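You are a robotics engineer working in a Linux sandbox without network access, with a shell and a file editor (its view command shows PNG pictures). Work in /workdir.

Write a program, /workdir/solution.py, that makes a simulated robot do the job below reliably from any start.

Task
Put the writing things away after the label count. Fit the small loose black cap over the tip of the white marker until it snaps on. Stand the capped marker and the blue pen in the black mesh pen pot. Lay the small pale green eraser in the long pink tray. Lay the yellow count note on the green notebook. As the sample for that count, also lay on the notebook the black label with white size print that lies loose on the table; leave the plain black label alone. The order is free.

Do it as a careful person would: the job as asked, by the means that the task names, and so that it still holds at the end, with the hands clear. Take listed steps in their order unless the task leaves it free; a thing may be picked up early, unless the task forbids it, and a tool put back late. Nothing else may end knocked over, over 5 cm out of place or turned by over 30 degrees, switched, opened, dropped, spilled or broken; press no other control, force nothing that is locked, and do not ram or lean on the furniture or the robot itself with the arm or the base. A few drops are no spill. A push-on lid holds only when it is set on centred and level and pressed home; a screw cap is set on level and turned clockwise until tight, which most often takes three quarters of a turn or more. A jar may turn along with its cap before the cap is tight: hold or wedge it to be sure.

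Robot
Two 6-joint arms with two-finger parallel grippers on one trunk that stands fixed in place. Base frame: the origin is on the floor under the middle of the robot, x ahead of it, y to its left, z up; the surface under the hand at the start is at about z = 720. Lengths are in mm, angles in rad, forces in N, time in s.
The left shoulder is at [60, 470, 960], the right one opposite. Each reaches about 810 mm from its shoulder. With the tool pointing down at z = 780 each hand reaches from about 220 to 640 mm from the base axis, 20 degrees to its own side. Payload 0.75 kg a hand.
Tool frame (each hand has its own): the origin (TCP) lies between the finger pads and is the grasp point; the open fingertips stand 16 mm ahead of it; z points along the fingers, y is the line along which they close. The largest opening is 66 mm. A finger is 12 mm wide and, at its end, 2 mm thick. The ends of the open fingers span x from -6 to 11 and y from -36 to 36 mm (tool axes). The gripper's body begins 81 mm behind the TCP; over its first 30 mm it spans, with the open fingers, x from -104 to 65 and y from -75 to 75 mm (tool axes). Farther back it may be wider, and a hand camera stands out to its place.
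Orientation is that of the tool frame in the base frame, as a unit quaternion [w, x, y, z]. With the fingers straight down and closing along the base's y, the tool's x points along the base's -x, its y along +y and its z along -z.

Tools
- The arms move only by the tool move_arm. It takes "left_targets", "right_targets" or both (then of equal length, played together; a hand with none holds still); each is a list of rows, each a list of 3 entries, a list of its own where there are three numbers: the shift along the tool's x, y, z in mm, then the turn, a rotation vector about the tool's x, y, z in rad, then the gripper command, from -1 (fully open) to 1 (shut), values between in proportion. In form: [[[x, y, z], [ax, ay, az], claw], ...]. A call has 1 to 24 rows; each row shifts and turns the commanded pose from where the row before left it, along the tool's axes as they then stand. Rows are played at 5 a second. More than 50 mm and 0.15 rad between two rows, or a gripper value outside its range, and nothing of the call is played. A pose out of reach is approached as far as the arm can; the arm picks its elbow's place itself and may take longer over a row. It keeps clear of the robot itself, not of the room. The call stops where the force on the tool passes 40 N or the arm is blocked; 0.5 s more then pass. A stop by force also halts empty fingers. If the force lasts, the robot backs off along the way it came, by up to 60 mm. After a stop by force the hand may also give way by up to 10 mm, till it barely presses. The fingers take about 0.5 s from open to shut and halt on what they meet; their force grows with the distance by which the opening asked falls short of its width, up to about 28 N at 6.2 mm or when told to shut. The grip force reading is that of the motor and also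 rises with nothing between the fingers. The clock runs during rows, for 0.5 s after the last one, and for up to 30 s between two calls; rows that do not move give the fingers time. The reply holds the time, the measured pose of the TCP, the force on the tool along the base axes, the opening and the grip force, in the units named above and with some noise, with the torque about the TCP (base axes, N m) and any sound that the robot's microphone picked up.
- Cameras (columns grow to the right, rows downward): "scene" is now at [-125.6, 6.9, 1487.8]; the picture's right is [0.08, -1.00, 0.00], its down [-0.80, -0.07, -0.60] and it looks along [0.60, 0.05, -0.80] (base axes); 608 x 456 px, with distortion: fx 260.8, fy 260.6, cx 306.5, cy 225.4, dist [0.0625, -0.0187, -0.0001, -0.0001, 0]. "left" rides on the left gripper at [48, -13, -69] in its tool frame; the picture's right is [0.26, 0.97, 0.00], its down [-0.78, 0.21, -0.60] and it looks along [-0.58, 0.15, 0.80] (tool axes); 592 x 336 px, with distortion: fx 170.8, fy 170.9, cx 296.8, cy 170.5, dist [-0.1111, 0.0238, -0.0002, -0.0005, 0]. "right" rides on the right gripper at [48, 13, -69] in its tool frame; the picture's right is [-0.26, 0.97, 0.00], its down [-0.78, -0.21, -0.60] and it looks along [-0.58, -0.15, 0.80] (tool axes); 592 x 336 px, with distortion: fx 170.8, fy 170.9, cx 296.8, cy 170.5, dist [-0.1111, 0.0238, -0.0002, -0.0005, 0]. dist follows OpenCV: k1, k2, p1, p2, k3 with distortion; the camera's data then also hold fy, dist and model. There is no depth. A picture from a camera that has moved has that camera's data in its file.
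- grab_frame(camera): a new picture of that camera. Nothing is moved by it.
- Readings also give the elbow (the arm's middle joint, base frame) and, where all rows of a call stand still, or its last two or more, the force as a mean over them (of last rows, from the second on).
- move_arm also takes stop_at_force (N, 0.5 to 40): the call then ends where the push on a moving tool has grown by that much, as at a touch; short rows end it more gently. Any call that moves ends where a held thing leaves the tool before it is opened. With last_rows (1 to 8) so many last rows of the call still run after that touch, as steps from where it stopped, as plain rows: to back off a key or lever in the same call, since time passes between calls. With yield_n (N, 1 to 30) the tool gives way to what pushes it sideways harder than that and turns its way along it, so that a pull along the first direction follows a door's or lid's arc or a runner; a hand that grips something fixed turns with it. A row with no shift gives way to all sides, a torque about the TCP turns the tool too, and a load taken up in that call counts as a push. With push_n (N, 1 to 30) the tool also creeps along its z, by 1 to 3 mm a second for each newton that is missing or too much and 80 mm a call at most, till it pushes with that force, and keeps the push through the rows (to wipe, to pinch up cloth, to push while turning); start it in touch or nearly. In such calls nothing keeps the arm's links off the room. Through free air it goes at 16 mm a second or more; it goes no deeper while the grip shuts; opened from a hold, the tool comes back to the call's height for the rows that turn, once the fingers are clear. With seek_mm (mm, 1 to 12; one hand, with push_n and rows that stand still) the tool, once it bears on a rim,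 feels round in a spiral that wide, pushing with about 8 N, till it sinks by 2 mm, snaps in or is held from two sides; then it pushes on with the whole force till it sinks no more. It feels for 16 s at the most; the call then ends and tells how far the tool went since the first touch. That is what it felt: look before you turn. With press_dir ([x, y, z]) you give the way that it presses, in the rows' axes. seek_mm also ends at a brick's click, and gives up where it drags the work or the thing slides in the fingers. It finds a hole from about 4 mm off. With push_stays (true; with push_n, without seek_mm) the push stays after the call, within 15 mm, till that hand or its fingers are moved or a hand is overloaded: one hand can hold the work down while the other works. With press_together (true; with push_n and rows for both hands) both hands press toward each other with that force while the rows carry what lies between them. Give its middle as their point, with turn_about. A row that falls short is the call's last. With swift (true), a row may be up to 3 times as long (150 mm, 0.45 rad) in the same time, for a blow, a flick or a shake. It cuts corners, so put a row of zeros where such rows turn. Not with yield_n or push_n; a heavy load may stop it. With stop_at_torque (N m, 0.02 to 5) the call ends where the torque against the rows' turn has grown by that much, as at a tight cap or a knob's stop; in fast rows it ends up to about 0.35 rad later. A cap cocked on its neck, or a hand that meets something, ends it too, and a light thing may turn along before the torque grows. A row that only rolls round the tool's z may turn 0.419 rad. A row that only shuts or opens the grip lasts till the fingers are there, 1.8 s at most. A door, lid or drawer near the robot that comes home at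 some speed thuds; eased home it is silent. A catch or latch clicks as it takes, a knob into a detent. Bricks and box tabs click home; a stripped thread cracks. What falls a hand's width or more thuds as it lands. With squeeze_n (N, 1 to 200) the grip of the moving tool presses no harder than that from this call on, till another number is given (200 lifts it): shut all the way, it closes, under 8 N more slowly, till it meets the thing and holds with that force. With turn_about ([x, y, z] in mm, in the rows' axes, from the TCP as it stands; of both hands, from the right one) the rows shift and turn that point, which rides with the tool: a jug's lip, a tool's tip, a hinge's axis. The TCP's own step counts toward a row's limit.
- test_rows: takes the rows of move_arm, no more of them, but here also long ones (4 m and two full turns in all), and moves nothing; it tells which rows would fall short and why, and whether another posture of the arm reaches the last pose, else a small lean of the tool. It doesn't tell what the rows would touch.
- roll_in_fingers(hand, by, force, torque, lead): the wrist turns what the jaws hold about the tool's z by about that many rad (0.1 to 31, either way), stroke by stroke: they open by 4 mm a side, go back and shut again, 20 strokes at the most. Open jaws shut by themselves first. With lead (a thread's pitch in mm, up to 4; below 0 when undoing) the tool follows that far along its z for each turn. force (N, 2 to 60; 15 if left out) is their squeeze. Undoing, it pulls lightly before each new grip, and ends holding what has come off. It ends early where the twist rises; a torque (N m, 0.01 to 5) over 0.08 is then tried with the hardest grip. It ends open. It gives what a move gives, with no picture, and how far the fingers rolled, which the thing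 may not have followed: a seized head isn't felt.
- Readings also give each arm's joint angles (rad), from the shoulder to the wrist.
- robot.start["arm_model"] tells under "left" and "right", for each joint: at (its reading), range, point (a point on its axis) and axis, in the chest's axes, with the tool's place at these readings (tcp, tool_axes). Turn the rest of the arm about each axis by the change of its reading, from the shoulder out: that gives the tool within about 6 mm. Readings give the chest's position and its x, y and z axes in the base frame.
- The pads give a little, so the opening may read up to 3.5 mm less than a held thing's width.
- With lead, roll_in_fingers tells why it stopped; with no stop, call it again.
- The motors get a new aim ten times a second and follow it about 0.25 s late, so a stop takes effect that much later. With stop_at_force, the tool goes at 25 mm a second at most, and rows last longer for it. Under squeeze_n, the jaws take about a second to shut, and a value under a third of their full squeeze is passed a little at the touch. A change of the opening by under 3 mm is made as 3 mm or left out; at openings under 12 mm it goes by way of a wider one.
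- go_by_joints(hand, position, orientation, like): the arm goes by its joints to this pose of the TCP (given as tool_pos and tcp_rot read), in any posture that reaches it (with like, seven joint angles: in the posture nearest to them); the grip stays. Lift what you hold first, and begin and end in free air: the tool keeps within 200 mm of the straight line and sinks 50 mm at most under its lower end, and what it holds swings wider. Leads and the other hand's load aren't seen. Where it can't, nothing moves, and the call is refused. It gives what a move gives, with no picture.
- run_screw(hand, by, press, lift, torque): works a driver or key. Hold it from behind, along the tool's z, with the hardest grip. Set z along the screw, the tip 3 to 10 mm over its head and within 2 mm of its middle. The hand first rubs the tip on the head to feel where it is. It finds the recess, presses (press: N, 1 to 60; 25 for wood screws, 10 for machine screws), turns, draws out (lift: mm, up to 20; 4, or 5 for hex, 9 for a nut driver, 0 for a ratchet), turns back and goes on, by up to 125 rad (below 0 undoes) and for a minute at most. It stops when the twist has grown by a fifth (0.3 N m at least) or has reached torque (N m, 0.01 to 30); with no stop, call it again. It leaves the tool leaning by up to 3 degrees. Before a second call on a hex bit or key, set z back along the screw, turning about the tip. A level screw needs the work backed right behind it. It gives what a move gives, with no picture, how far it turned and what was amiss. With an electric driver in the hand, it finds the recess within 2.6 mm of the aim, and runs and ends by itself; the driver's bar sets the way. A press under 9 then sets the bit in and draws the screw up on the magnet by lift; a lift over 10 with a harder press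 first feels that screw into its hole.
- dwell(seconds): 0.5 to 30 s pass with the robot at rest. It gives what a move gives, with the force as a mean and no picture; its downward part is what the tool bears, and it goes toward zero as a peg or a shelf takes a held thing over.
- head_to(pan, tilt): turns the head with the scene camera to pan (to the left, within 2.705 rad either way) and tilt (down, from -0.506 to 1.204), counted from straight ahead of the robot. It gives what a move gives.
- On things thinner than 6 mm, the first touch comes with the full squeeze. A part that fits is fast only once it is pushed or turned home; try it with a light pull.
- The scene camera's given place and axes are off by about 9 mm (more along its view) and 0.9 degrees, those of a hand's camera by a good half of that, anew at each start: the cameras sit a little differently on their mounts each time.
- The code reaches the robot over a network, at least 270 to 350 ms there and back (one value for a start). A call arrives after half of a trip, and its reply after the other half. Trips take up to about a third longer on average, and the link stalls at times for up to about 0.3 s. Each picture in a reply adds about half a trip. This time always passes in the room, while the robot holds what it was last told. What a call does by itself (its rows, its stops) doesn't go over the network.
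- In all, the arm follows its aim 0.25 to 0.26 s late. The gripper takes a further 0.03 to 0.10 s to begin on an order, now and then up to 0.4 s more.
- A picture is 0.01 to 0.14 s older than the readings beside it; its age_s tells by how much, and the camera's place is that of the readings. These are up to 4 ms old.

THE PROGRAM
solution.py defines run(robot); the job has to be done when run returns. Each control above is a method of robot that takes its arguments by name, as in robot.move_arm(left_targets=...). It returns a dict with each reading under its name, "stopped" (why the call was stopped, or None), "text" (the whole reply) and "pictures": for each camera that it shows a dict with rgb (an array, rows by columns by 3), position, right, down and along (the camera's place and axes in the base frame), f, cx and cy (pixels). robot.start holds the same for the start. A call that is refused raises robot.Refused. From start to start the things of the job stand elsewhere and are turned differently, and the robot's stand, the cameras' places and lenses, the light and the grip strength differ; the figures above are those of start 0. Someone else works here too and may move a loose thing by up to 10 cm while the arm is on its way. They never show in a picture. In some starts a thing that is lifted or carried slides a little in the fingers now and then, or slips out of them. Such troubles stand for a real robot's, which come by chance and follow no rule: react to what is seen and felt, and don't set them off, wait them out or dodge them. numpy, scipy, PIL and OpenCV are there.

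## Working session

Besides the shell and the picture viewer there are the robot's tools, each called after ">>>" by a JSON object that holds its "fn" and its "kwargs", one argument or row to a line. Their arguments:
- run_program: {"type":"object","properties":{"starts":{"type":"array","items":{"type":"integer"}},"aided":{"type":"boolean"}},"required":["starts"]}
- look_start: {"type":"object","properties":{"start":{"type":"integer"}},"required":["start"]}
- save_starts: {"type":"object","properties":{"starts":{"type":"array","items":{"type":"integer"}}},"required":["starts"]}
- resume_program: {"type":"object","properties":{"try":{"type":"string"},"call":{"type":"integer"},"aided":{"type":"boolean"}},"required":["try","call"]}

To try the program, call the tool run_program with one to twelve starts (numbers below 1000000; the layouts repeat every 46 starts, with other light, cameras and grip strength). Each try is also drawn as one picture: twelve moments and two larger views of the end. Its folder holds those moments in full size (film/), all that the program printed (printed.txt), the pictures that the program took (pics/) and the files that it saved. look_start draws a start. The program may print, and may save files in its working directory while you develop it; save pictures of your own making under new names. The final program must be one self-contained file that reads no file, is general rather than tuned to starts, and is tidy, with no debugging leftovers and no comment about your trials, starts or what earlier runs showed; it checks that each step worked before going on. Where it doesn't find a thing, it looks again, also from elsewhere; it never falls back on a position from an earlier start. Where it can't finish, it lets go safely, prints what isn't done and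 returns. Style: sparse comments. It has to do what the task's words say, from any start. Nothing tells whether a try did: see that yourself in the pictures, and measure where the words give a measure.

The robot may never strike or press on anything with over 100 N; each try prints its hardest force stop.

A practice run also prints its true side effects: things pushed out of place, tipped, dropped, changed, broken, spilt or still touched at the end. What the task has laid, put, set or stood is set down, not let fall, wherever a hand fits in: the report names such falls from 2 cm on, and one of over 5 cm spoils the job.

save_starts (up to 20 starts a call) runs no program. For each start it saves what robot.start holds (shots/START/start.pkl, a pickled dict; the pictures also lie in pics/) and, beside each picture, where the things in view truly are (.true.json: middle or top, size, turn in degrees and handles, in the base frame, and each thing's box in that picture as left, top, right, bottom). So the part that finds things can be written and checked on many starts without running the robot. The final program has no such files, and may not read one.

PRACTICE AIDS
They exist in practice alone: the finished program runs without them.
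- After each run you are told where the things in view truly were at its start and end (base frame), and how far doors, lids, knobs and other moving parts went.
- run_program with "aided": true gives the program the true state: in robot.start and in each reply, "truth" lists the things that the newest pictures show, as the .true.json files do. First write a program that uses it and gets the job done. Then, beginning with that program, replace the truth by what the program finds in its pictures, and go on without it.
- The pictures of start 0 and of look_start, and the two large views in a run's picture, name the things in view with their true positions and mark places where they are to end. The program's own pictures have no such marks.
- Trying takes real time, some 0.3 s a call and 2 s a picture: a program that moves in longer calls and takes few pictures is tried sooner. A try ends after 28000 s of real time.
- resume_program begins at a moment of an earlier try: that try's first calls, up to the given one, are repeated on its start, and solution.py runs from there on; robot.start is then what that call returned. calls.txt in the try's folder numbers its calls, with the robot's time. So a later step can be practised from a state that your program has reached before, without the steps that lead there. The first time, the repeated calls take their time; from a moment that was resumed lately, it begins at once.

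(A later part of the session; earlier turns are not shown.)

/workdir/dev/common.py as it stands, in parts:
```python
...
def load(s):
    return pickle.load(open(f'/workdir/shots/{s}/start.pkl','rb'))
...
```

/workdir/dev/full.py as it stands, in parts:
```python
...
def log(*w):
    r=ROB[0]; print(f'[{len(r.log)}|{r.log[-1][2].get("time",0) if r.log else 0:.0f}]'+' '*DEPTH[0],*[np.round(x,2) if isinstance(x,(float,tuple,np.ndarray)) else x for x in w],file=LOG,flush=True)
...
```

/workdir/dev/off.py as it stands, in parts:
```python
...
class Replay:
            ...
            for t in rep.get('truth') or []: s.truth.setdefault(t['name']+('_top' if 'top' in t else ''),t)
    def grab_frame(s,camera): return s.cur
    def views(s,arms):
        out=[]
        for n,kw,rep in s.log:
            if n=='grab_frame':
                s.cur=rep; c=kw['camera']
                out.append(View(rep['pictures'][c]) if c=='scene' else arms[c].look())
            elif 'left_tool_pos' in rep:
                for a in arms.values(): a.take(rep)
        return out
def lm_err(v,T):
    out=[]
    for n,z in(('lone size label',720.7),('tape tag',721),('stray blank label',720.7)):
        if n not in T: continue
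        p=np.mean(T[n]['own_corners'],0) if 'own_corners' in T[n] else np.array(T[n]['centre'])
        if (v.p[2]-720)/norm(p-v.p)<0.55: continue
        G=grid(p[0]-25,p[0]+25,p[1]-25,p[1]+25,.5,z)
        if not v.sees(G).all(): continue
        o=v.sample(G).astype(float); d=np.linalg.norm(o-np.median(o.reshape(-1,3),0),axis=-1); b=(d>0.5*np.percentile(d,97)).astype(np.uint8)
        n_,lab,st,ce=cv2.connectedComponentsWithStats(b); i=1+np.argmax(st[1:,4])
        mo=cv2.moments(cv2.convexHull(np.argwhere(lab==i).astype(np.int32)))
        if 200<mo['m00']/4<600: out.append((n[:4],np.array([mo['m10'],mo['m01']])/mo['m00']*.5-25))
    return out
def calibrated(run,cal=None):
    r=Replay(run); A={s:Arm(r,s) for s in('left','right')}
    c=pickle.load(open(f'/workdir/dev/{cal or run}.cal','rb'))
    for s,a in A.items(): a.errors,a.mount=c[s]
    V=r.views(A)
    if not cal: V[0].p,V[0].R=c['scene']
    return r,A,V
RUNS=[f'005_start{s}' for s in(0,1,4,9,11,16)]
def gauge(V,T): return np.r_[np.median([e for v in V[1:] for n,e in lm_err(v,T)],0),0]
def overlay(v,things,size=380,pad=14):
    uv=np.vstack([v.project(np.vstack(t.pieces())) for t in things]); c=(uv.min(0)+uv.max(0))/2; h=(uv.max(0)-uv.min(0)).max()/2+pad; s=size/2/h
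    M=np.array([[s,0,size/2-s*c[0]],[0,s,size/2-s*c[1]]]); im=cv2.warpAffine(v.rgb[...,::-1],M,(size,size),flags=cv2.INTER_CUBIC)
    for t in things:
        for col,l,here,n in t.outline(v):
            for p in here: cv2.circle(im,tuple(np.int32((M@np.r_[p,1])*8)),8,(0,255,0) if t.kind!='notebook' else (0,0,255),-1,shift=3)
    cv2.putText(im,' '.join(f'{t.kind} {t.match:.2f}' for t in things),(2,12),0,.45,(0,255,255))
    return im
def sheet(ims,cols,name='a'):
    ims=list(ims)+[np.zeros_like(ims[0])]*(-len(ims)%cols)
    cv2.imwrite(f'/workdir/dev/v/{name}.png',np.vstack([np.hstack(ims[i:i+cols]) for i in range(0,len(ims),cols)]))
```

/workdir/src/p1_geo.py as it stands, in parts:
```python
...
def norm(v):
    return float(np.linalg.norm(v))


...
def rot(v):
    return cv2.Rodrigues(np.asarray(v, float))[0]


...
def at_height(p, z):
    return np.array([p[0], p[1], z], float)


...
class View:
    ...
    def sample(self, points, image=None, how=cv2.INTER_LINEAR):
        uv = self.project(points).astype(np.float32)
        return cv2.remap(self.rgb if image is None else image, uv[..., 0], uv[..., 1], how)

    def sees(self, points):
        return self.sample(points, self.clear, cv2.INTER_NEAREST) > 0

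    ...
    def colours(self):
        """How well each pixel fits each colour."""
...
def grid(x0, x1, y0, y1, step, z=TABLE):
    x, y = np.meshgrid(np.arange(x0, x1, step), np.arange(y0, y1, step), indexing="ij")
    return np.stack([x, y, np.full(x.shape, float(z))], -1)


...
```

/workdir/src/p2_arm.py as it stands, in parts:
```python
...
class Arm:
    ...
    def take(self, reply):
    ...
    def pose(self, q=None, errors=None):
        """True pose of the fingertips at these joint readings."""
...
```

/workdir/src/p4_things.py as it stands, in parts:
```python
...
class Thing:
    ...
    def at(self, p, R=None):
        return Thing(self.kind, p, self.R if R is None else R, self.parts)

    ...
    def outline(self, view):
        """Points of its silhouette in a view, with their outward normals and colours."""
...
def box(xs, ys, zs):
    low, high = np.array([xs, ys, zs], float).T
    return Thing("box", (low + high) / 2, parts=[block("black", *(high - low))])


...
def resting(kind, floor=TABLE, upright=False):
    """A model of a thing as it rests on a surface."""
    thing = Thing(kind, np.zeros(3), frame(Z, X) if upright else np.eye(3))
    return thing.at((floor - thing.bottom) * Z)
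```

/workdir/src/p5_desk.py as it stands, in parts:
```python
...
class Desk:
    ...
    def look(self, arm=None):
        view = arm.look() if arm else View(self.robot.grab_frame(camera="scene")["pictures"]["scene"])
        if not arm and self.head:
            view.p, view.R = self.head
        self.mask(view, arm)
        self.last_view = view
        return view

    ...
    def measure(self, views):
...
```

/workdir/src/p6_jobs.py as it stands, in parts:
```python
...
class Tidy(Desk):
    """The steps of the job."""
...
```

View /workdir/runs/015_start9/film.png

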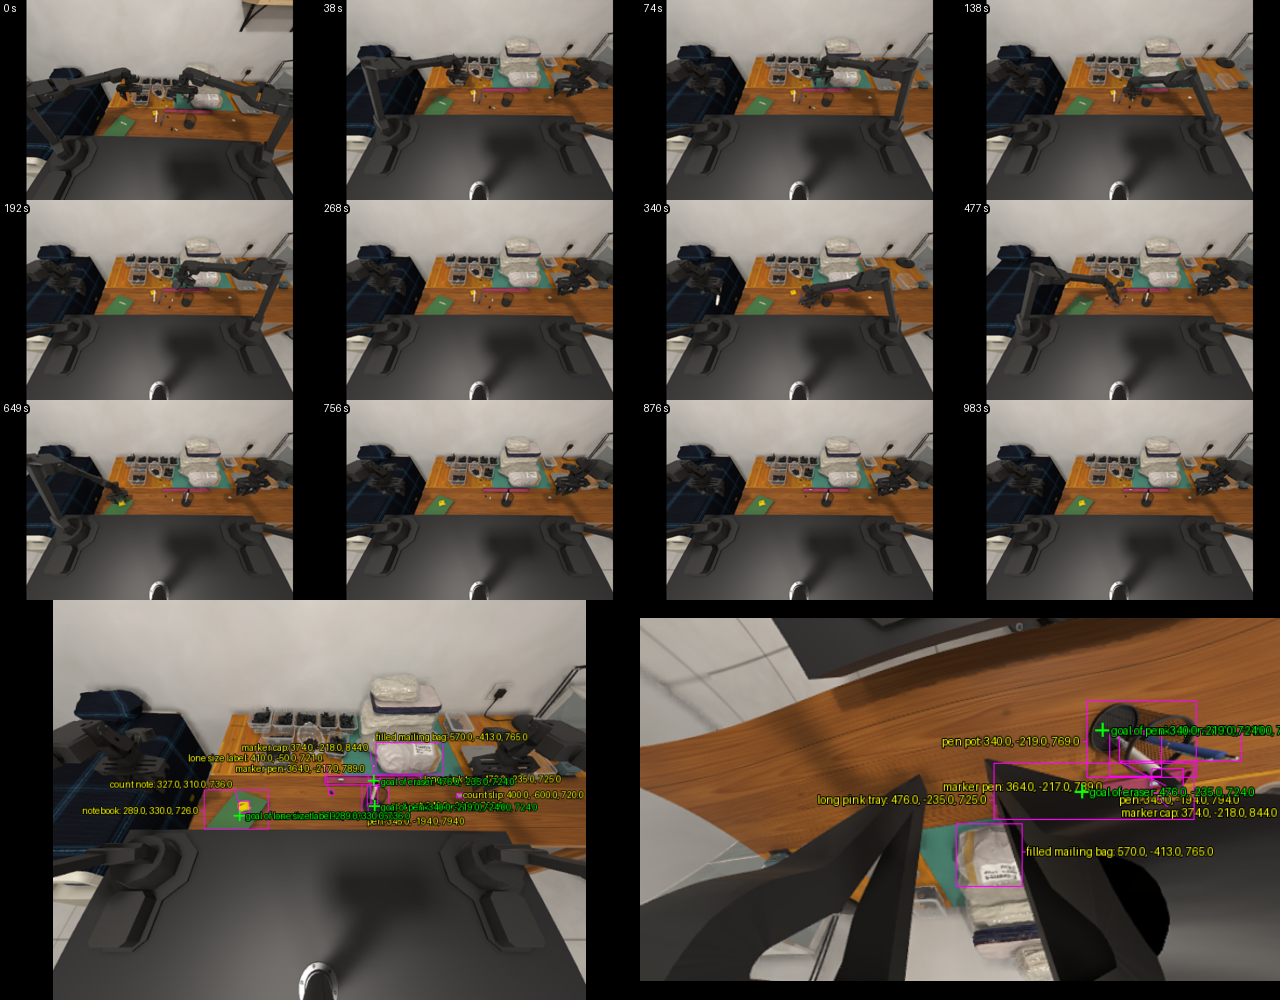

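```bash
cd /workdir && cat >> dev/off.py <<'E'
def RV(run):
    """desk and views by call number (1-based, as in dbg.txt) of a full run"""
    r=Replay(run); d=Tidy(r); c=pickle.load(open(f'/workdir/runs/{run}/cal.pkl','rb')); V={}
    for a in d.arms: a.errors,a.mount=c[a.side]
    d.head=c['scene']; A={a.side:a for a in d.arms}; T={}
    for i,(n,kw,rep) in enumerate(r.log):
        for t in rep.get('truth') or []: T={**T,t['name']+('_top' if 'top' in t else ''):t}
        if n=='grab_frame':
            r.cur=rep; V[i+1]=v=d.look(A.get(kw['camera'])); v.T=T; v.cam=kw['camera']; v.poses={a.side:a.pose() for a in d.arms}
        elif 'left_tool_pos' in rep:
            for a in d.arms: a.take(rep)
    d.measure([v for i,v in V.items() if i<=38]); return d,V
def full(v,things=(),s=1.0,tag=''):
    im=v.rgb[...,::-1].copy(); im[v.clear==0]=im[v.clear==0]//2+np.uint8([0,0,50])
    im=cv2.resize(im,None,fx=s,fy=s,interpolation=cv2.INTER_CUBIC)
    for t in things:
        for col,l,here,n in t.outline(v):
            for p in here: cv2.circle(im,tuple(np.int32(np.clip((p+.5)*s-.5,-9999,9999)*8)),8,(0,255,0),-1,shift=3)
    cv2.putText(im,tag+' '+' '.join(f'{t.kind} {t.match:.2f}' for t in things),(2,12),0,.45,(0,255,255))
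    out=np.zeros((int(336*s),int(592*s),3),np.uint8); h,w=min(im.shape[0],out.shape[0]),min(im.shape[1],out.shape[1]); out[:h,:w]=im[:h,:w]
    return out
def thing(k,p,yaw=0,up=False):
    m=resting(k,upright=up or k=='pot'); return m.at(at_height(p,p[2] if len(p)>2 else m.p[2]),rot(np.radians(yaw)*Z)@m.R)
E
grep -n -E "pick|refind|!!|job|label|slide|apart|push|sight|STOP|confirm" runs/015_start1/dbg.txt | cut -c1-170 | head -120
```

```text
11:[38|0]    label [320.3 453.1 720.3] yaw -0 up 0 m 0.46 true [410.0, -100.0, 721.0] 
12:[38|0] job eraser
13:[38|0] pick right eraser
14:[40|0]  refind 1.42 eraser [ 289.3 -379.   723.5] yaw 146 up 0 m 0.84 true [288.0, -375.0, 723.0]
17:[48|128] picked right p [ 291.2 -378.1  752.9] lean 10 w 7.6 g 29.8 F [  8.8   3.6 -11.5]
20:[51|0]  refind 2.19 tray [ 472.7 -287.9  725.5] yaw 84 up 0 m 0.88 true [470.0, -281.0, 725.0]
22:[57|147] confirm eraser
23:[58|0] confirmed eraser [ 480.4 -226.6  727.5] yaw 84 up 0 m 0.80 true [476.0, -222.0, 727.0]
24:[58|0] job label
25:[58|0] pick left label
26:[61|0]  refind 122.17 label [442.4 451.5 720.3] yaw 0 up 0 m 0.77 true [410.0, -100.0, 721.0]
27:[64|0]  !! pick Trouble the label isn't where it was
38:[78|207]    label [ 231.7 -588.9  720.3] yaw 90 up 0 m 0.35 true [410.0, -100.0, 721.0] 
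39:[78|207] job label
40:[78|207] pick left label
41:[78|207]  !! pick Blocked no room or reach for the left hand
42:[78|207] slide
43:[80|0]  !! slide Trouble the label isn't where it was
54:[94|254]    label [481.  451.8 720.3] yaw -1 up 0 m 0.42 true [410.0, -100.0, 721.0] 
55:[94|254] job marker
56:[94|254] pick left marker
57:[97|0]  refind 3.58 marker [407.5  -5.1 726.7] yaw 179 up 0 m 0.70 true [414.0, -1.0, 727.0]
60:[108|286] picked left p [382.9  -9.4 751.3] lean 10 w 11.9 g 29.7 F [ 12.1 -19.5  -8.8]
61:[108|286] pick right cap
62:[112|0]  !! pick Trouble the cap isn't where it was
76:[136|362] job marker
77:[136|362] pick left marker
78:[139|0]  refind 0.95 marker [326.8  87.3 726.7] yaw -1 up 0 m 0.96 true [319.0, 91.0, 727.0]
81:[146|388] picked left p [342.   76.4 756. ] lean 1 w 11.9 g 30.2 F [  7.2 -12.9  -9.1]
82:[146|388] pick right cap
83:[151|0]  refind 1.69 cap [ 293.7 -134.2  736.5] yaw 0 up 90 m 0.69 true [289.0, -130.0, 736.0]
86:[160|421] picked right p [ 294.8 -134.2  765.8] lean 24 w 14.4 g 30.5 F [ 7.1 12.2 -9.1]
88:[165|0]  sight left 0.86 in hand [-17.4   0.   -6.3] [0.999, -0.013, -0.031] marker [327.8  65.3 810.1] yaw -90 up 47 m 0.00 true [322.0, 69.0, 809.0]
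89:[167|445] push_cap_home
90:[174|0]  sight left 0.76 in hand [-17.6   0.2  -5.7] [0.999, -0.016, -0.031] marker [328.3  63.8 809.6] yaw -90 up 47 m 0.00 true [322.0, 67.0, 808.0]
92:[174|0]  sight right 0.8 in hand [ 5.  -2.3 -0.1] [-0.373, -0.024, -0.927] cap [326.    0.8 874.2] yaw -91 up 45 m 0.00 true [322.0, 8.0, 877.0]
94:[174|0]  apart [90.2  2.7]
95:[179|0]  sight left 0.75 in hand [-17.5   0.1  -6.3] [0.999, -0.016, -0.034] marker [328.4  64.1 809.8] yaw -90 up 47 m 0.00 true [322.0, 67.0, 808.0]
97:[179|0]  sight right 0.68 in hand [ 5.  -2.   0.9] [-0.342, -0.049, -0.939] cap [328.7   2.2 877.6] yaw -91 up 45 m 0.00 true [324.0, 9.0, 881.0]
99:[179|0]  apart [91.8  1.2]
100:[186|0]  sight left 0.8 in hand [-17.4  -0.1  -6.8] [0.999, -0.016, -0.041] marker [328.3  64.3 809.7] yaw -90 up 48 m 0.00 true [322.0, 68.0, 808.0]
102:[186|0]  sight right 0.71 in hand [ 2.6 -0.3  3.2] [-0.274, -0.064, -0.96] cap [330.4   4.9 879. ] yaw -94 up 44 m 0.00 true [325.0, 8.0, 881.0]
104:[186|0]  apart [91.3  4.6]
107:[195|481]  push 4 [53.5  8.2] False
108:[196|482]  push 7 [51.5  7.8] False
109:[197|484]  push 10 [52.2  8. ] False
110:[198|486]  push 13 [52.   8.3] False
111:[199|488]  push 16 [51.4  8.4] False
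112:[200|489]  push 19 [51.2  8.9] False
113:[201|491]  push 22 [49.2  9.1] False
114:[202|493]  push 25 [43.   9.7] False
115:[205|499] push_cap_home
116:[209|0]  sight left 0.52 in hand [-19.8   0.5   1.6] [0.991, 0.009, -0.137] marker [326.2  58.2 801.5] yaw -93 up 53 m 0.00 true [321.0, 66.0, 796.0]
118:[209|0]  sight right 0.75 in hand [3.4 0.2 1.5] [-0.221, -0.024, -0.975] cap [322.1  -5.  880.1] yaw -97 up 47 m 0.00 true [318.0, 0.0, 881.0]
120:[209|0]  apart [100.9   1.6]
121:[216|0]  sight left 0.7 in hand [-24.1   0.8   3.2] [0.985, -0.004, -0.17] marker [326.1  60.7 797. ] yaw -92 up 55 m 0.00 true [321.0, 67.0, 796.0]
123:[216|0]  sight right 0.84 in hand [3.1 0.6 1.8] [-0.406, -0.048, -0.913] cap [323.4   4.  874.4] yaw -76 up 61 m 0.00 true [319.0, 8.0, 875.0]
125:[216|0]  apart [96.2  5.1]
126:[223|0]  sight left 0.8 in hand [-25.8   0.6   2.4] [0.979, -0.013, -0.202] marker [326.7  62.7 796.1] yaw -90 up 57 m 0.00 true [321.0, 67.0, 796.0]
128:[223|0]  sight right 0.86 in hand [3.2 0.1 2.2] [-0.315, -0.051, -0.948] cap [324.8   7.7 872.8] yaw -97 up 50 m 0.00 true [320.0, 12.0, 874.0]
130:[223|0]  apart [94.4  2.2]
131:[223|0]  !! push_cap_home Trouble the right hand can't reach
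148:[258|617]    label [ 231.4 -588.7  720.3] yaw 91 up 0 m 0.35 true [410.0, -100.0, 721.0] 
149:[258|617] job pen
150:[258|617] pick left pen
151:[261|0]  refind 1.06 pen [257.8 -46.7 724.8] yaw 143 up 0 m 0.73 true [254.0, -47.0, 725.0]
154:[272|648] picked left p [255.9 -49.5 752.1] lean 9 w 8.6 g 30.0 F [  5.7 -17.3  -8.2]
157:[276|0]   sight left 0.78 in hand [-8.2 -0.1 -2.2] [1.0, 0.0, 0.025] pen [330.7  71.3 806.5] yaw -90 up 44 m 0.00 true [326.0, 74.0, 806.0]
158:[284|0]  sight left 0.68 in hand [-9.2  0.1 -1.7] [1.0, -0.009, -0.023] pen [330.1  71.5 807.5] yaw -89 up 47 m 0.00 true [325.0, 74.0, 809.0]
162:[294|0] sight right 0.72 in hand [ 1.4  0.1 49.7] [0.003, -0.002, -1.0] pen [329.7  72.9 807.5] yaw -89 up 47 m 0.00 true [325.0, 75.0, 810.0]
165:[298|0]  !! set_down Trouble the pot isn't where it was
169:[299|702]   !! set_down Blocked no room or reach for the right hand
178:[312|741]    label [ 233.4 -357.3  720.3] yaw 90 up 0 m 0.33 true [410.0, -100.0, 721.0] 
179:[312|741] job pen
180:[314|0] sight right 0.79 in hand [-1.3 -0.6 54.1] [0.109, 0.023, -0.994] pen [ 242.4 -462.7  906.8] yaw -180 up 83 m 0.00 true [240.0, -460.0, 916.0]
183:[317|0]  !! set_down Trouble the pot isn't where it was
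187:[318|757]   !! set_down Blocked no room or reach for the right hand
196:[331|796] job pen
197:[333|0] sight right 0.79 in hand [-3.1 -0.8 54.7] [0.129, 0.03, -0.991] pen [ 240.6 -467.2  903.2] yaw 174 up 83 m 0.00 true [237.0, -465.0, 913.0]
200:[336|0]  !! set_down Trouble the pot isn't where it was
204:[337|813]   !! set_down Blocked no room or reach for the right hand
213:[350|854] job pen
214:[352|0] sight right 0.79 in hand [-4.1 -1.  54.5] [0.141, 0.033, -0.99] pen [ 242.2 -471.   905.5] yaw 166 up 82 m 0.00 true [237.0, -468.0, 915.0]
217:[355|0]  !! set_down Trouble the pot isn't where it was
221:[356|870]   !! set_down Blocked no room or reach for the right hand
230:[369|911] job pen
231:[371|0] sight right 0.75 in hand [-0.3 -0.3 58.7] [0.081, 0.023, -0.996] pen [ 239.8 -471.2  900.8] yaw 162 up 85 m 0.00 true [239.0, -469.0, 911.0]
234:[373|0]  refind 1.3 pot [ 296.2 -201.4  769. ] yaw 0 up 90 m 0.76 true [291.0, -198.0, 769.0]
235:[373|0]  sight right 0.63 in hand [-0.2 -0.6 59.5] [0.07, 0.023, -0.997] pen [ 294.2 -178.9  943.5] yaw 90 up 84 m 0.00 true [289.0, -176.0, 954.0]
237:[380|936] confirm pen
238:[381|0] confirmed pen [ 285.1 -180.   791.2] yaw 70 up 71 m 0.00 true [290.0, -171.0, 795.0]
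239:[381|0] job note
240:[381|0] pick left note
241:[385|0]  refind 1.52 note [455.8   4.6 720.3] yaw 17 up 0 m 0.95 true [450.0, 10.0, 721.0]
243:[394|964]  STOP left stopped in row 5 (left hand): the held thing left the tool; the commanded pose is now the measured one
245:[398|0] picked left p [455.2   3.8 756. ] lean 14 w 35.3 g 0.0 F [ 18.6 -19.3  -8.3]
248:[401|0]  refind 0.84 notebook [300.9 272.8 726.5] yaw 48 up 0 m 0.76 true [293.0, 278.0, 726.0]
250:[407|986] confirm note
251:[408|0] confirmed note [308.6 271.4 733.3] yaw 167 up 0 m 0.95 true [300.0, 275.0, 733.0]
252:[408|0] job label
263:[422|1024]    label [ 234.  -319.7  720.3] yaw 87 up 0 m 0.34 true [410.0, -100.0, 721.0] 
264:[422|1024] job label
265:[422|1024] pick left label
266:[422|1024]  !! pick Blocked no room or reach for the left hand
267:[422|1024] slide
268:[424|0]  !! slide Trouble the label isn't where it was
279:[438|1088]    label [ 231.8 -589.3  720.3] yaw 90 up 0 m 0.34 true [410.0, -100.0, 721.0] 
280:[438|1088] job marker
281:[438|1088] pick left marker
282:[441|0]  refind 0.58 marker [394.3 106.8 726.7] yaw 59 up 0 m 0.95 true [386.0, 110.0, 727.0]
285:[449|1112] picked left p [393.7 112.4 751.1] lean 0 w 11.9 g 29.9 F [ 1.9 -4.  -9.3]
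286:[449|1112] pick right cap
287:[454|0]  refind 0.55 cap [ 370.8 -110.8  736.5] yaw 0 up 90 m 0.86 true [366.0, -106.0, 736.0]
290:[461|1139] picked right p [ 371.2 -112.9  766.5] lean 8 w 14.4 g 30.2 F [ 3.6  4.6 -8.6]
292:[466|0]  sight left 0.13 in hand [-18.7  -0.   -6.9] [1.0, -0.0, 0.006] marker [330.5  66.5 807.4] yaw -91 up 45 m 0.00 true [324.0, 48.0, 795.0]
293:[467|1159] push_cap_home
294:[474|0]  sight left 0.2 in hand [-18.7  -0.   -6.9] [1.0, -0.0, 0.006] marker [331.1  65.1 807.4] yaw -92 up 45 m 0.00 true [325.0, 47.0, 794.0]
295:[474|0]  !! push_cap_home Trouble the marker isn't seen in the fingers
312:[509|1258]    label [480.  451.2 720.3] yaw 2 up 0 m 0.41 true [410.0, -100.0, 721.0] 
313:[509|1258] job marker
```

```bash
cd /workdir/dev && cat > x.py <<'E'
from off import *
d,V=RV('015_start1'); d9,V9=RV('015_start9')
print(d.near,d.back,list(V)[:30])
ims=[full(V[97],[thing('marker',[419,-4],0)],tag='97'),full(V[112],[thing('cap',[294,-134],0,True)],tag='112'),full(V[298],[thing('pot',[296,-201])],tag='298'),full(V9[52],[thing('tray',[470.7,-237.6],90)],tag='9/52'),
full(V[174],tag='174'),full(V[466],tag='466')]
sheet(ims,2)
E
python3 x.py; sed -n 2,12p ../runs/015_start1/dbg.txt; sed -n 43,54p ../runs/015_start1/dbg.txt
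```

```text
192.0 512.0 [4, 6, 8, 10, 13, 15, 17, 19, 21, 23, 25, 27, 30, 32, 34, 36, 38, 40, 51, 58, 61, 64, 68, 70, 72, 75, 77, 80, 84, 86]
[38|0] take_stock
[38|0]    notebook [301.  273.  726.5] yaw 49 up 0 m 0.81 true [293.0, 278.0, 726.0] 
[38|0]    tray [ 473.9 -286.4  725.5] yaw 83 up 0 m 0.81 true [470.0, -281.0, 725.0] 
[38|0]    pot [ 295.3 -202.8  769. ] yaw 0 up 90 m 0.67 true [291.0, -198.0, 769.0] 
[38|0]    pen [264.1 -51.8 724.8] yaw 143 up 0 m 0.81 true [254.0, -47.0, 725.0] 
[38|0]    marker [421.   -5.6 726.7] yaw -1 up 0 m 0.93 true [414.0, -1.0, 727.0] 
[38|0]    note [456.8   5.6 720.3] yaw 20 up 0 m 0.69 true [450.0, 10.0, 720.0] 
[38|0]    cap [ 294.6 -133.5  736.5] yaw 0 up 90 m 0.66 true [289.0, -130.0, 736.0] 
[38|0]    eraser [ 289.7 -379.1  723.5] yaw 156 up 0 m 0.54 true [288.0, -375.0, 723.0] 
[38|0]    label [320.3 453.1 720.3] yaw -0 up 0 m 0.46 true [410.0, -100.0, 721.0] 
[38|0] job eraser
[80|0]  !! slide Trouble the label isn't where it was
[80|0] recover
[82|219] take_stock
[94|254]    notebook [301.3 273.2 726.5] yaw 48 up 0 m 0.72 true [293.0, 278.0, 726.0] 
[94|254]    tray [ 474.9 -284.8  725.5] yaw 83 up 0 m 0.64 true [470.0, -281.0, 725.0] 
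[94|254]    pot [ 296.2 -204.1  769. ] yaw 0 up 90 m 0.54 true [291.0, -198.0, 769.0] 
[94|254]    pen [264.9 -51.7 724.8] yaw 143 up 0 m 0.76 true [254.0, -47.0, 725.0] 
[94|254]    marker [410.4  -4.4 726.7] yaw 180 up 0 m 0.74 true [414.0, -1.0, 727.0] 
[94|254]    note [457.5   4.6 720.3] yaw 18 up 0 m 0.64 true [450.0, 10.0, 720.0] 
[94|254]    cap [ 229.6 -360.   727. ] yaw 89 up 0 m 0.41 true [289.0, -130.0, 736.0] 
[94|254]    eraser [ 480.3 -226.1  727.5] yaw 87 up 0 m 0.65 true [476.0, -222.0, 727.0] DONE
[94|254]    label [481.  451.8 720.3] yaw -1 up 0 m 0.42 true [410.0, -100.0, 721.0] 
```

View /workdir/dev/v/a.png

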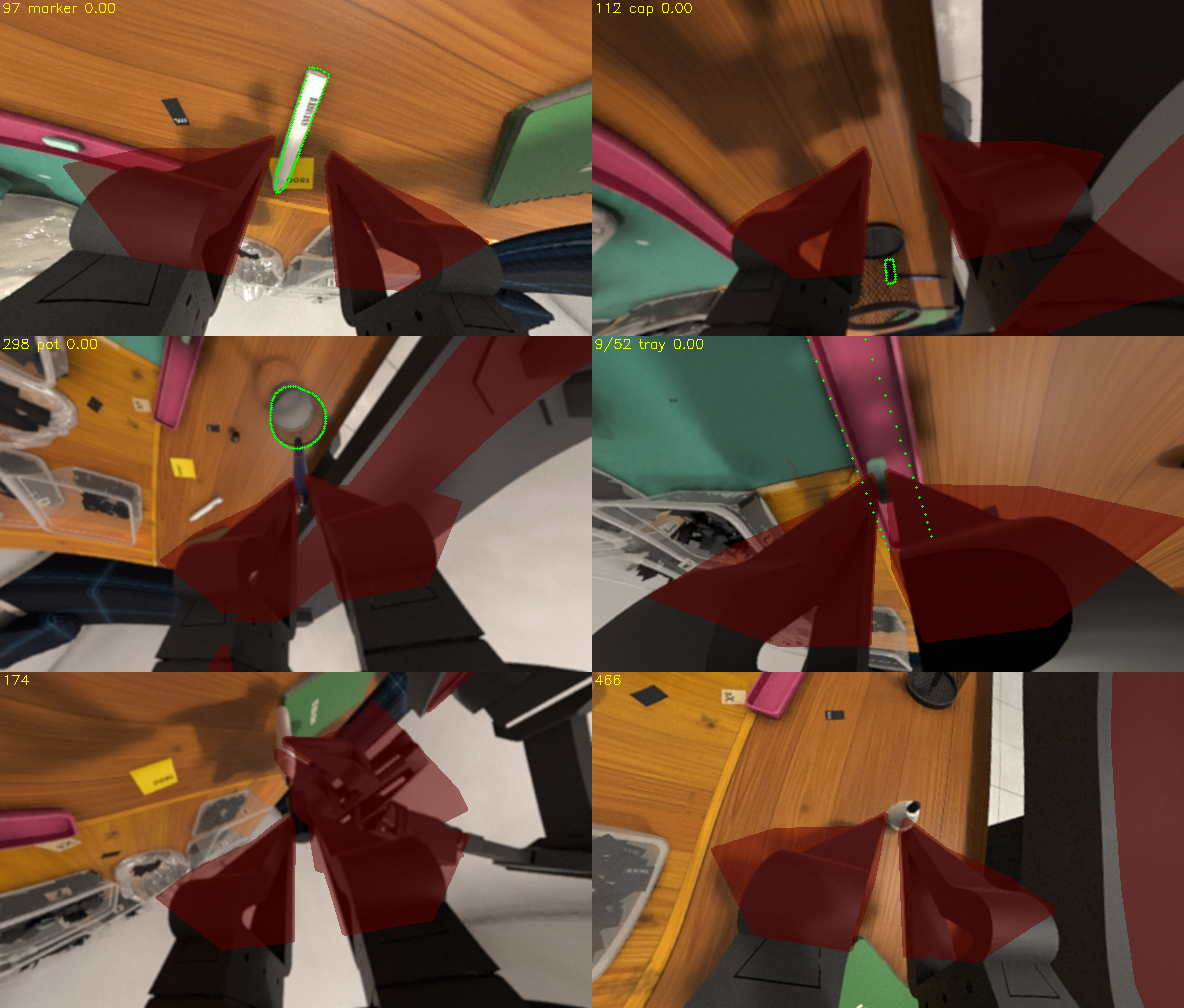

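```bash
cd /workdir/dev && cat > x.py <<'E'
from off import *
ims=[]
def patch(v,p,z,h=30):
    G=grid(p[0]-h,p[0]+h,p[1]-h,p[1]+h,h/45,z)
    return G,v.sample(G)
D=[(run,)+calibrated(run)[::2] for run in RUNS]
D=[(run,r.truth,V) for run,r,V in D]
for run in('015_start1','015_start9'):
    d,V=RV(run); D.append((run,V[38].T,[v for i,v in V.items() if i<=38]))
for run,T,V in D:
    G=gauge(V,T); p=np.array(T['lone size label']['centre'])+G
    vs=sorted(V,key=lambda v:-v.sees(p[None,None])[0,0].astype(float)*(v.p[2]-720)**3/norm(v.p-p)**4.5)[:6]
    for v in vs:
        g,im=patch(v,p,720.5); ims.append(im[:90,:90,::-1])
    for v in vs:
        g,im=patch(v,p,720.5); ims.append(np.repeat(np.uint8(255*v.sample(g,v.colours['black']))[:90,:90,None],3,2))
    out=[]
    for v in vs:
        g,_=patch(v,p,720.5); L=v.sample(g,v.light)+.02; r=np.linalg.norm(g[...,:2]-p[:2],axis=-1)
        for m in(r<5,(r>20)&(r<26)):
            c=np.median(L[m],0); out.append('%.2f %.2f %.2f'%(c[0],np.log(c[1]/c[0]),np.log(c[2]/c[1])))
    print(run,G,' | '.join(a+' / '+b for a,b in zip(out[0:8:2],out[1:8:2])))
sheet(ims,12)
E
python3 x.py
```

```text
005_start0 [ 1.7 -0.4  0. ] 0.30 -0.06 0.04 / 1.01 -0.49 -0.71 | 0.17 -0.09 0.06 / 0.61 -0.50 -0.70 | 0.19 -0.07 0.09 / 0.74 -0.47 -0.65 | 0.21 -0.04 0.05 / 0.75 -0.48 -0.71
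005_start1 [ 4.5 -5.2  0. ] 0.26 -0.16 -0.06 / 0.96 -0.52 -0.73 | 0.32 -0.12 -0.03 / 1.04 -0.53 -0.77 | 0.20 -0.12 -0.03 / 0.63 -0.53 -0.55 | 0.33 -0.14 -0.04 / 1.06 -0.52 -0.75
005_start4 [ 1.1 -5.8  0. ] 0.32 -0.01 0.04 / 1.05 -0.44 -0.63 | 0.33 -0.02 0.04 / 1.06 -0.42 -0.55 | 0.32 -0.02 0.06 / 1.05 -0.42 -0.59 | 0.18 -0.03 0.04 / 0.67 -0.46 -0.68
005_start9 [-4.6 -0.1  0. ] 0.33 -0.04 -0.02 / 1.06 -0.47 -0.70 | 0.31 -0.04 -0.01 / 1.03 -0.49 -0.77 | 0.34 -0.03 0.02 / 1.11 -0.49 -0.74 | 0.32 -0.05 0.03 / 1.02 -0.51 -0.73
005_start11 [-3.6 -2.8  0. ] 0.31 -0.07 -0.01 / 1.03 -0.49 -0.74 | 0.20 -0.06 0.02 / 0.74 -0.48 -0.66 | 0.26 -0.08 0.02 / 0.86 -0.51 -0.75 | 0.27 -0.12 -0.07 / 0.21 -0.11 -0.07
005_start16 [-8.6 -3.8  0. ] 0.34 -0.03 0.07 / 1.07 -0.43 -0.65 | 0.32 -0.00 0.07 / 1.04 -0.44 -0.68 | 0.22 -0.00 0.05 / 0.76 -0.46 -0.68 | 0.31 -0.00 0.07 / 1.05 -0.45 -0.72
015_start1 [ 5.3 -5.1  0. ] 0.24 -0.19 -0.07 / 1.02 -0.53 -0.76 | 0.34 -0.15 -0.03 / 1.06 -0.52 -0.74 | 0.32 -0.14 -0.04 / 1.03 -0.53 -0.77 | 0.32 -0.05 -0.02 / 1.05 -0.49 -0.79
015_start9 [-4.6 -2.6  0. ] 0.33 -0.07 -0.01 / 1.05 -0.48 -0.72 | 0.33 -0.08 -0.01 / 1.05 -0.49 -0.75 | 0.33 -0.05 -0.01 / 1.08 -0.48 -0.72 | 0.32 -0.05 0.03 / 0.94 -0.50 -0.72
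```

View /workdir/dev/v/a.png

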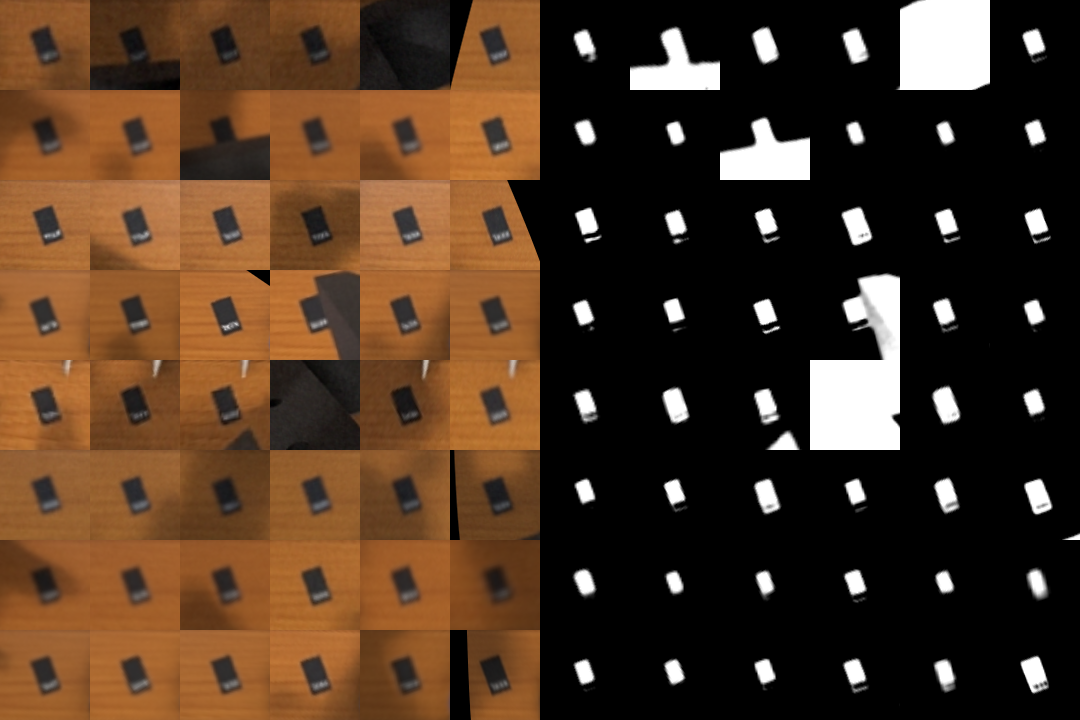

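```bash
cd /workdir/dev && python3 mont.py a 4 3 "../runs/015_start9/pics/15[5-7]_*.png@240,20,380,190" "../runs/015_start9/pics/16[1-3]_*.png@240,20,380,190" "../runs/015_start1/pics/17[2-4]_*.png@240,20,380,190" "../runs/015_start1/pics/18[4-6]_*.png@240,20,380,190"; ls ../runs/015_start9/pics/1[56]*.png ../runs/015_start1/pics/1[78]*.png; cat mont.py
```

```text
(510, 1680, 3) 1
../runs/015_start1/pics/171_left.png
../runs/015_start1/pics/184_right.png
../runs/015_start9/pics/164_right.png
import sys,cv2,numpy as np,glob
# usage: mont.py out cols scale files...  (file may end with @x0,y0,x1,y1)
out,cols,sc=sys.argv[1],int(sys.argv[2]),float(sys.argv[3])
ims=[]
for a in sys.argv[4:]:
    pat,_,crop=a.partition('@')
    for f in sorted(glob.glob(pat)):
        im=cv2.imread(f)
        if crop:
            x0,y0,x1,y1=map(int,crop.split(',')); im=im[y0:y1,x0:x1]
        im=cv2.resize(im,None,fx=sc,fy=sc,interpolation=cv2.INTER_CUBIC if sc>=1 else cv2.INTER_AREA)
        p=f.split('/'); lab=(p[1][-8:]+' ' if len(p)>2 else '')+p[-1][:-4]
        cv2.putText(im,lab,(2,11),0,0.4,(0,255,255),1)
        ims.append(im)
h=max(i.shape[0] for i in ims); w=max(i.shape[1] for i in ims)
rows=-(-len(ims)//cols)
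M=np.zeros((rows*h,cols*w,3),np.uint8)
for k,i in enumerate(ims): M[k//cols*h:k//cols*h+i.shape[0],k%cols*w:k%cols*w+i.shape[1]]=i
cv2.imwrite('/workdir/dev/v/'+out+'.png',M); print(M.shape,len(ims))
```

View /workdir/dev/v/a.png

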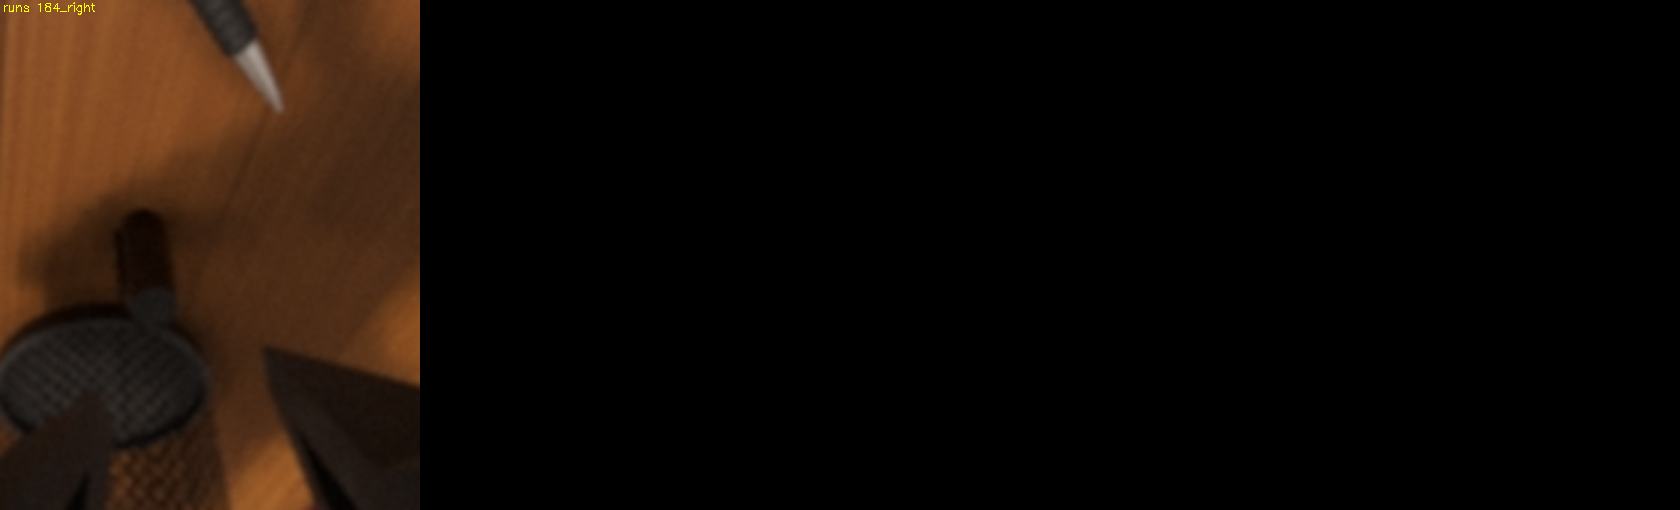

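```bash
cd /workdir/dev && cat >> off.py <<'E'
def crop(v,things=(),box=(230,10,390,200),s=2,tag=''):
    c=v.clear; v.clear=np.ones_like(c); im=full(v,things,s,''); v.clear=c
    im=im[box[1]*s:box[3]*s,box[0]*s:box[2]*s].copy(); cv2.putText(im,tag,(2,12),0,.45,(0,255,255)); return im
E
cat > x.py <<'E'
from off import *
d,V=RV('015_start1'); d9,V9=RV('015_start9')
ims=[crop(V9[i],tag=f'9/{i}') for i in(156,157,162,163)]+[crop(V[i],tag=f'1/{i}') for i in(173,174,185,186)]
sheet(ims,4)
E
python3 x.py
```

```text
(no output)
```

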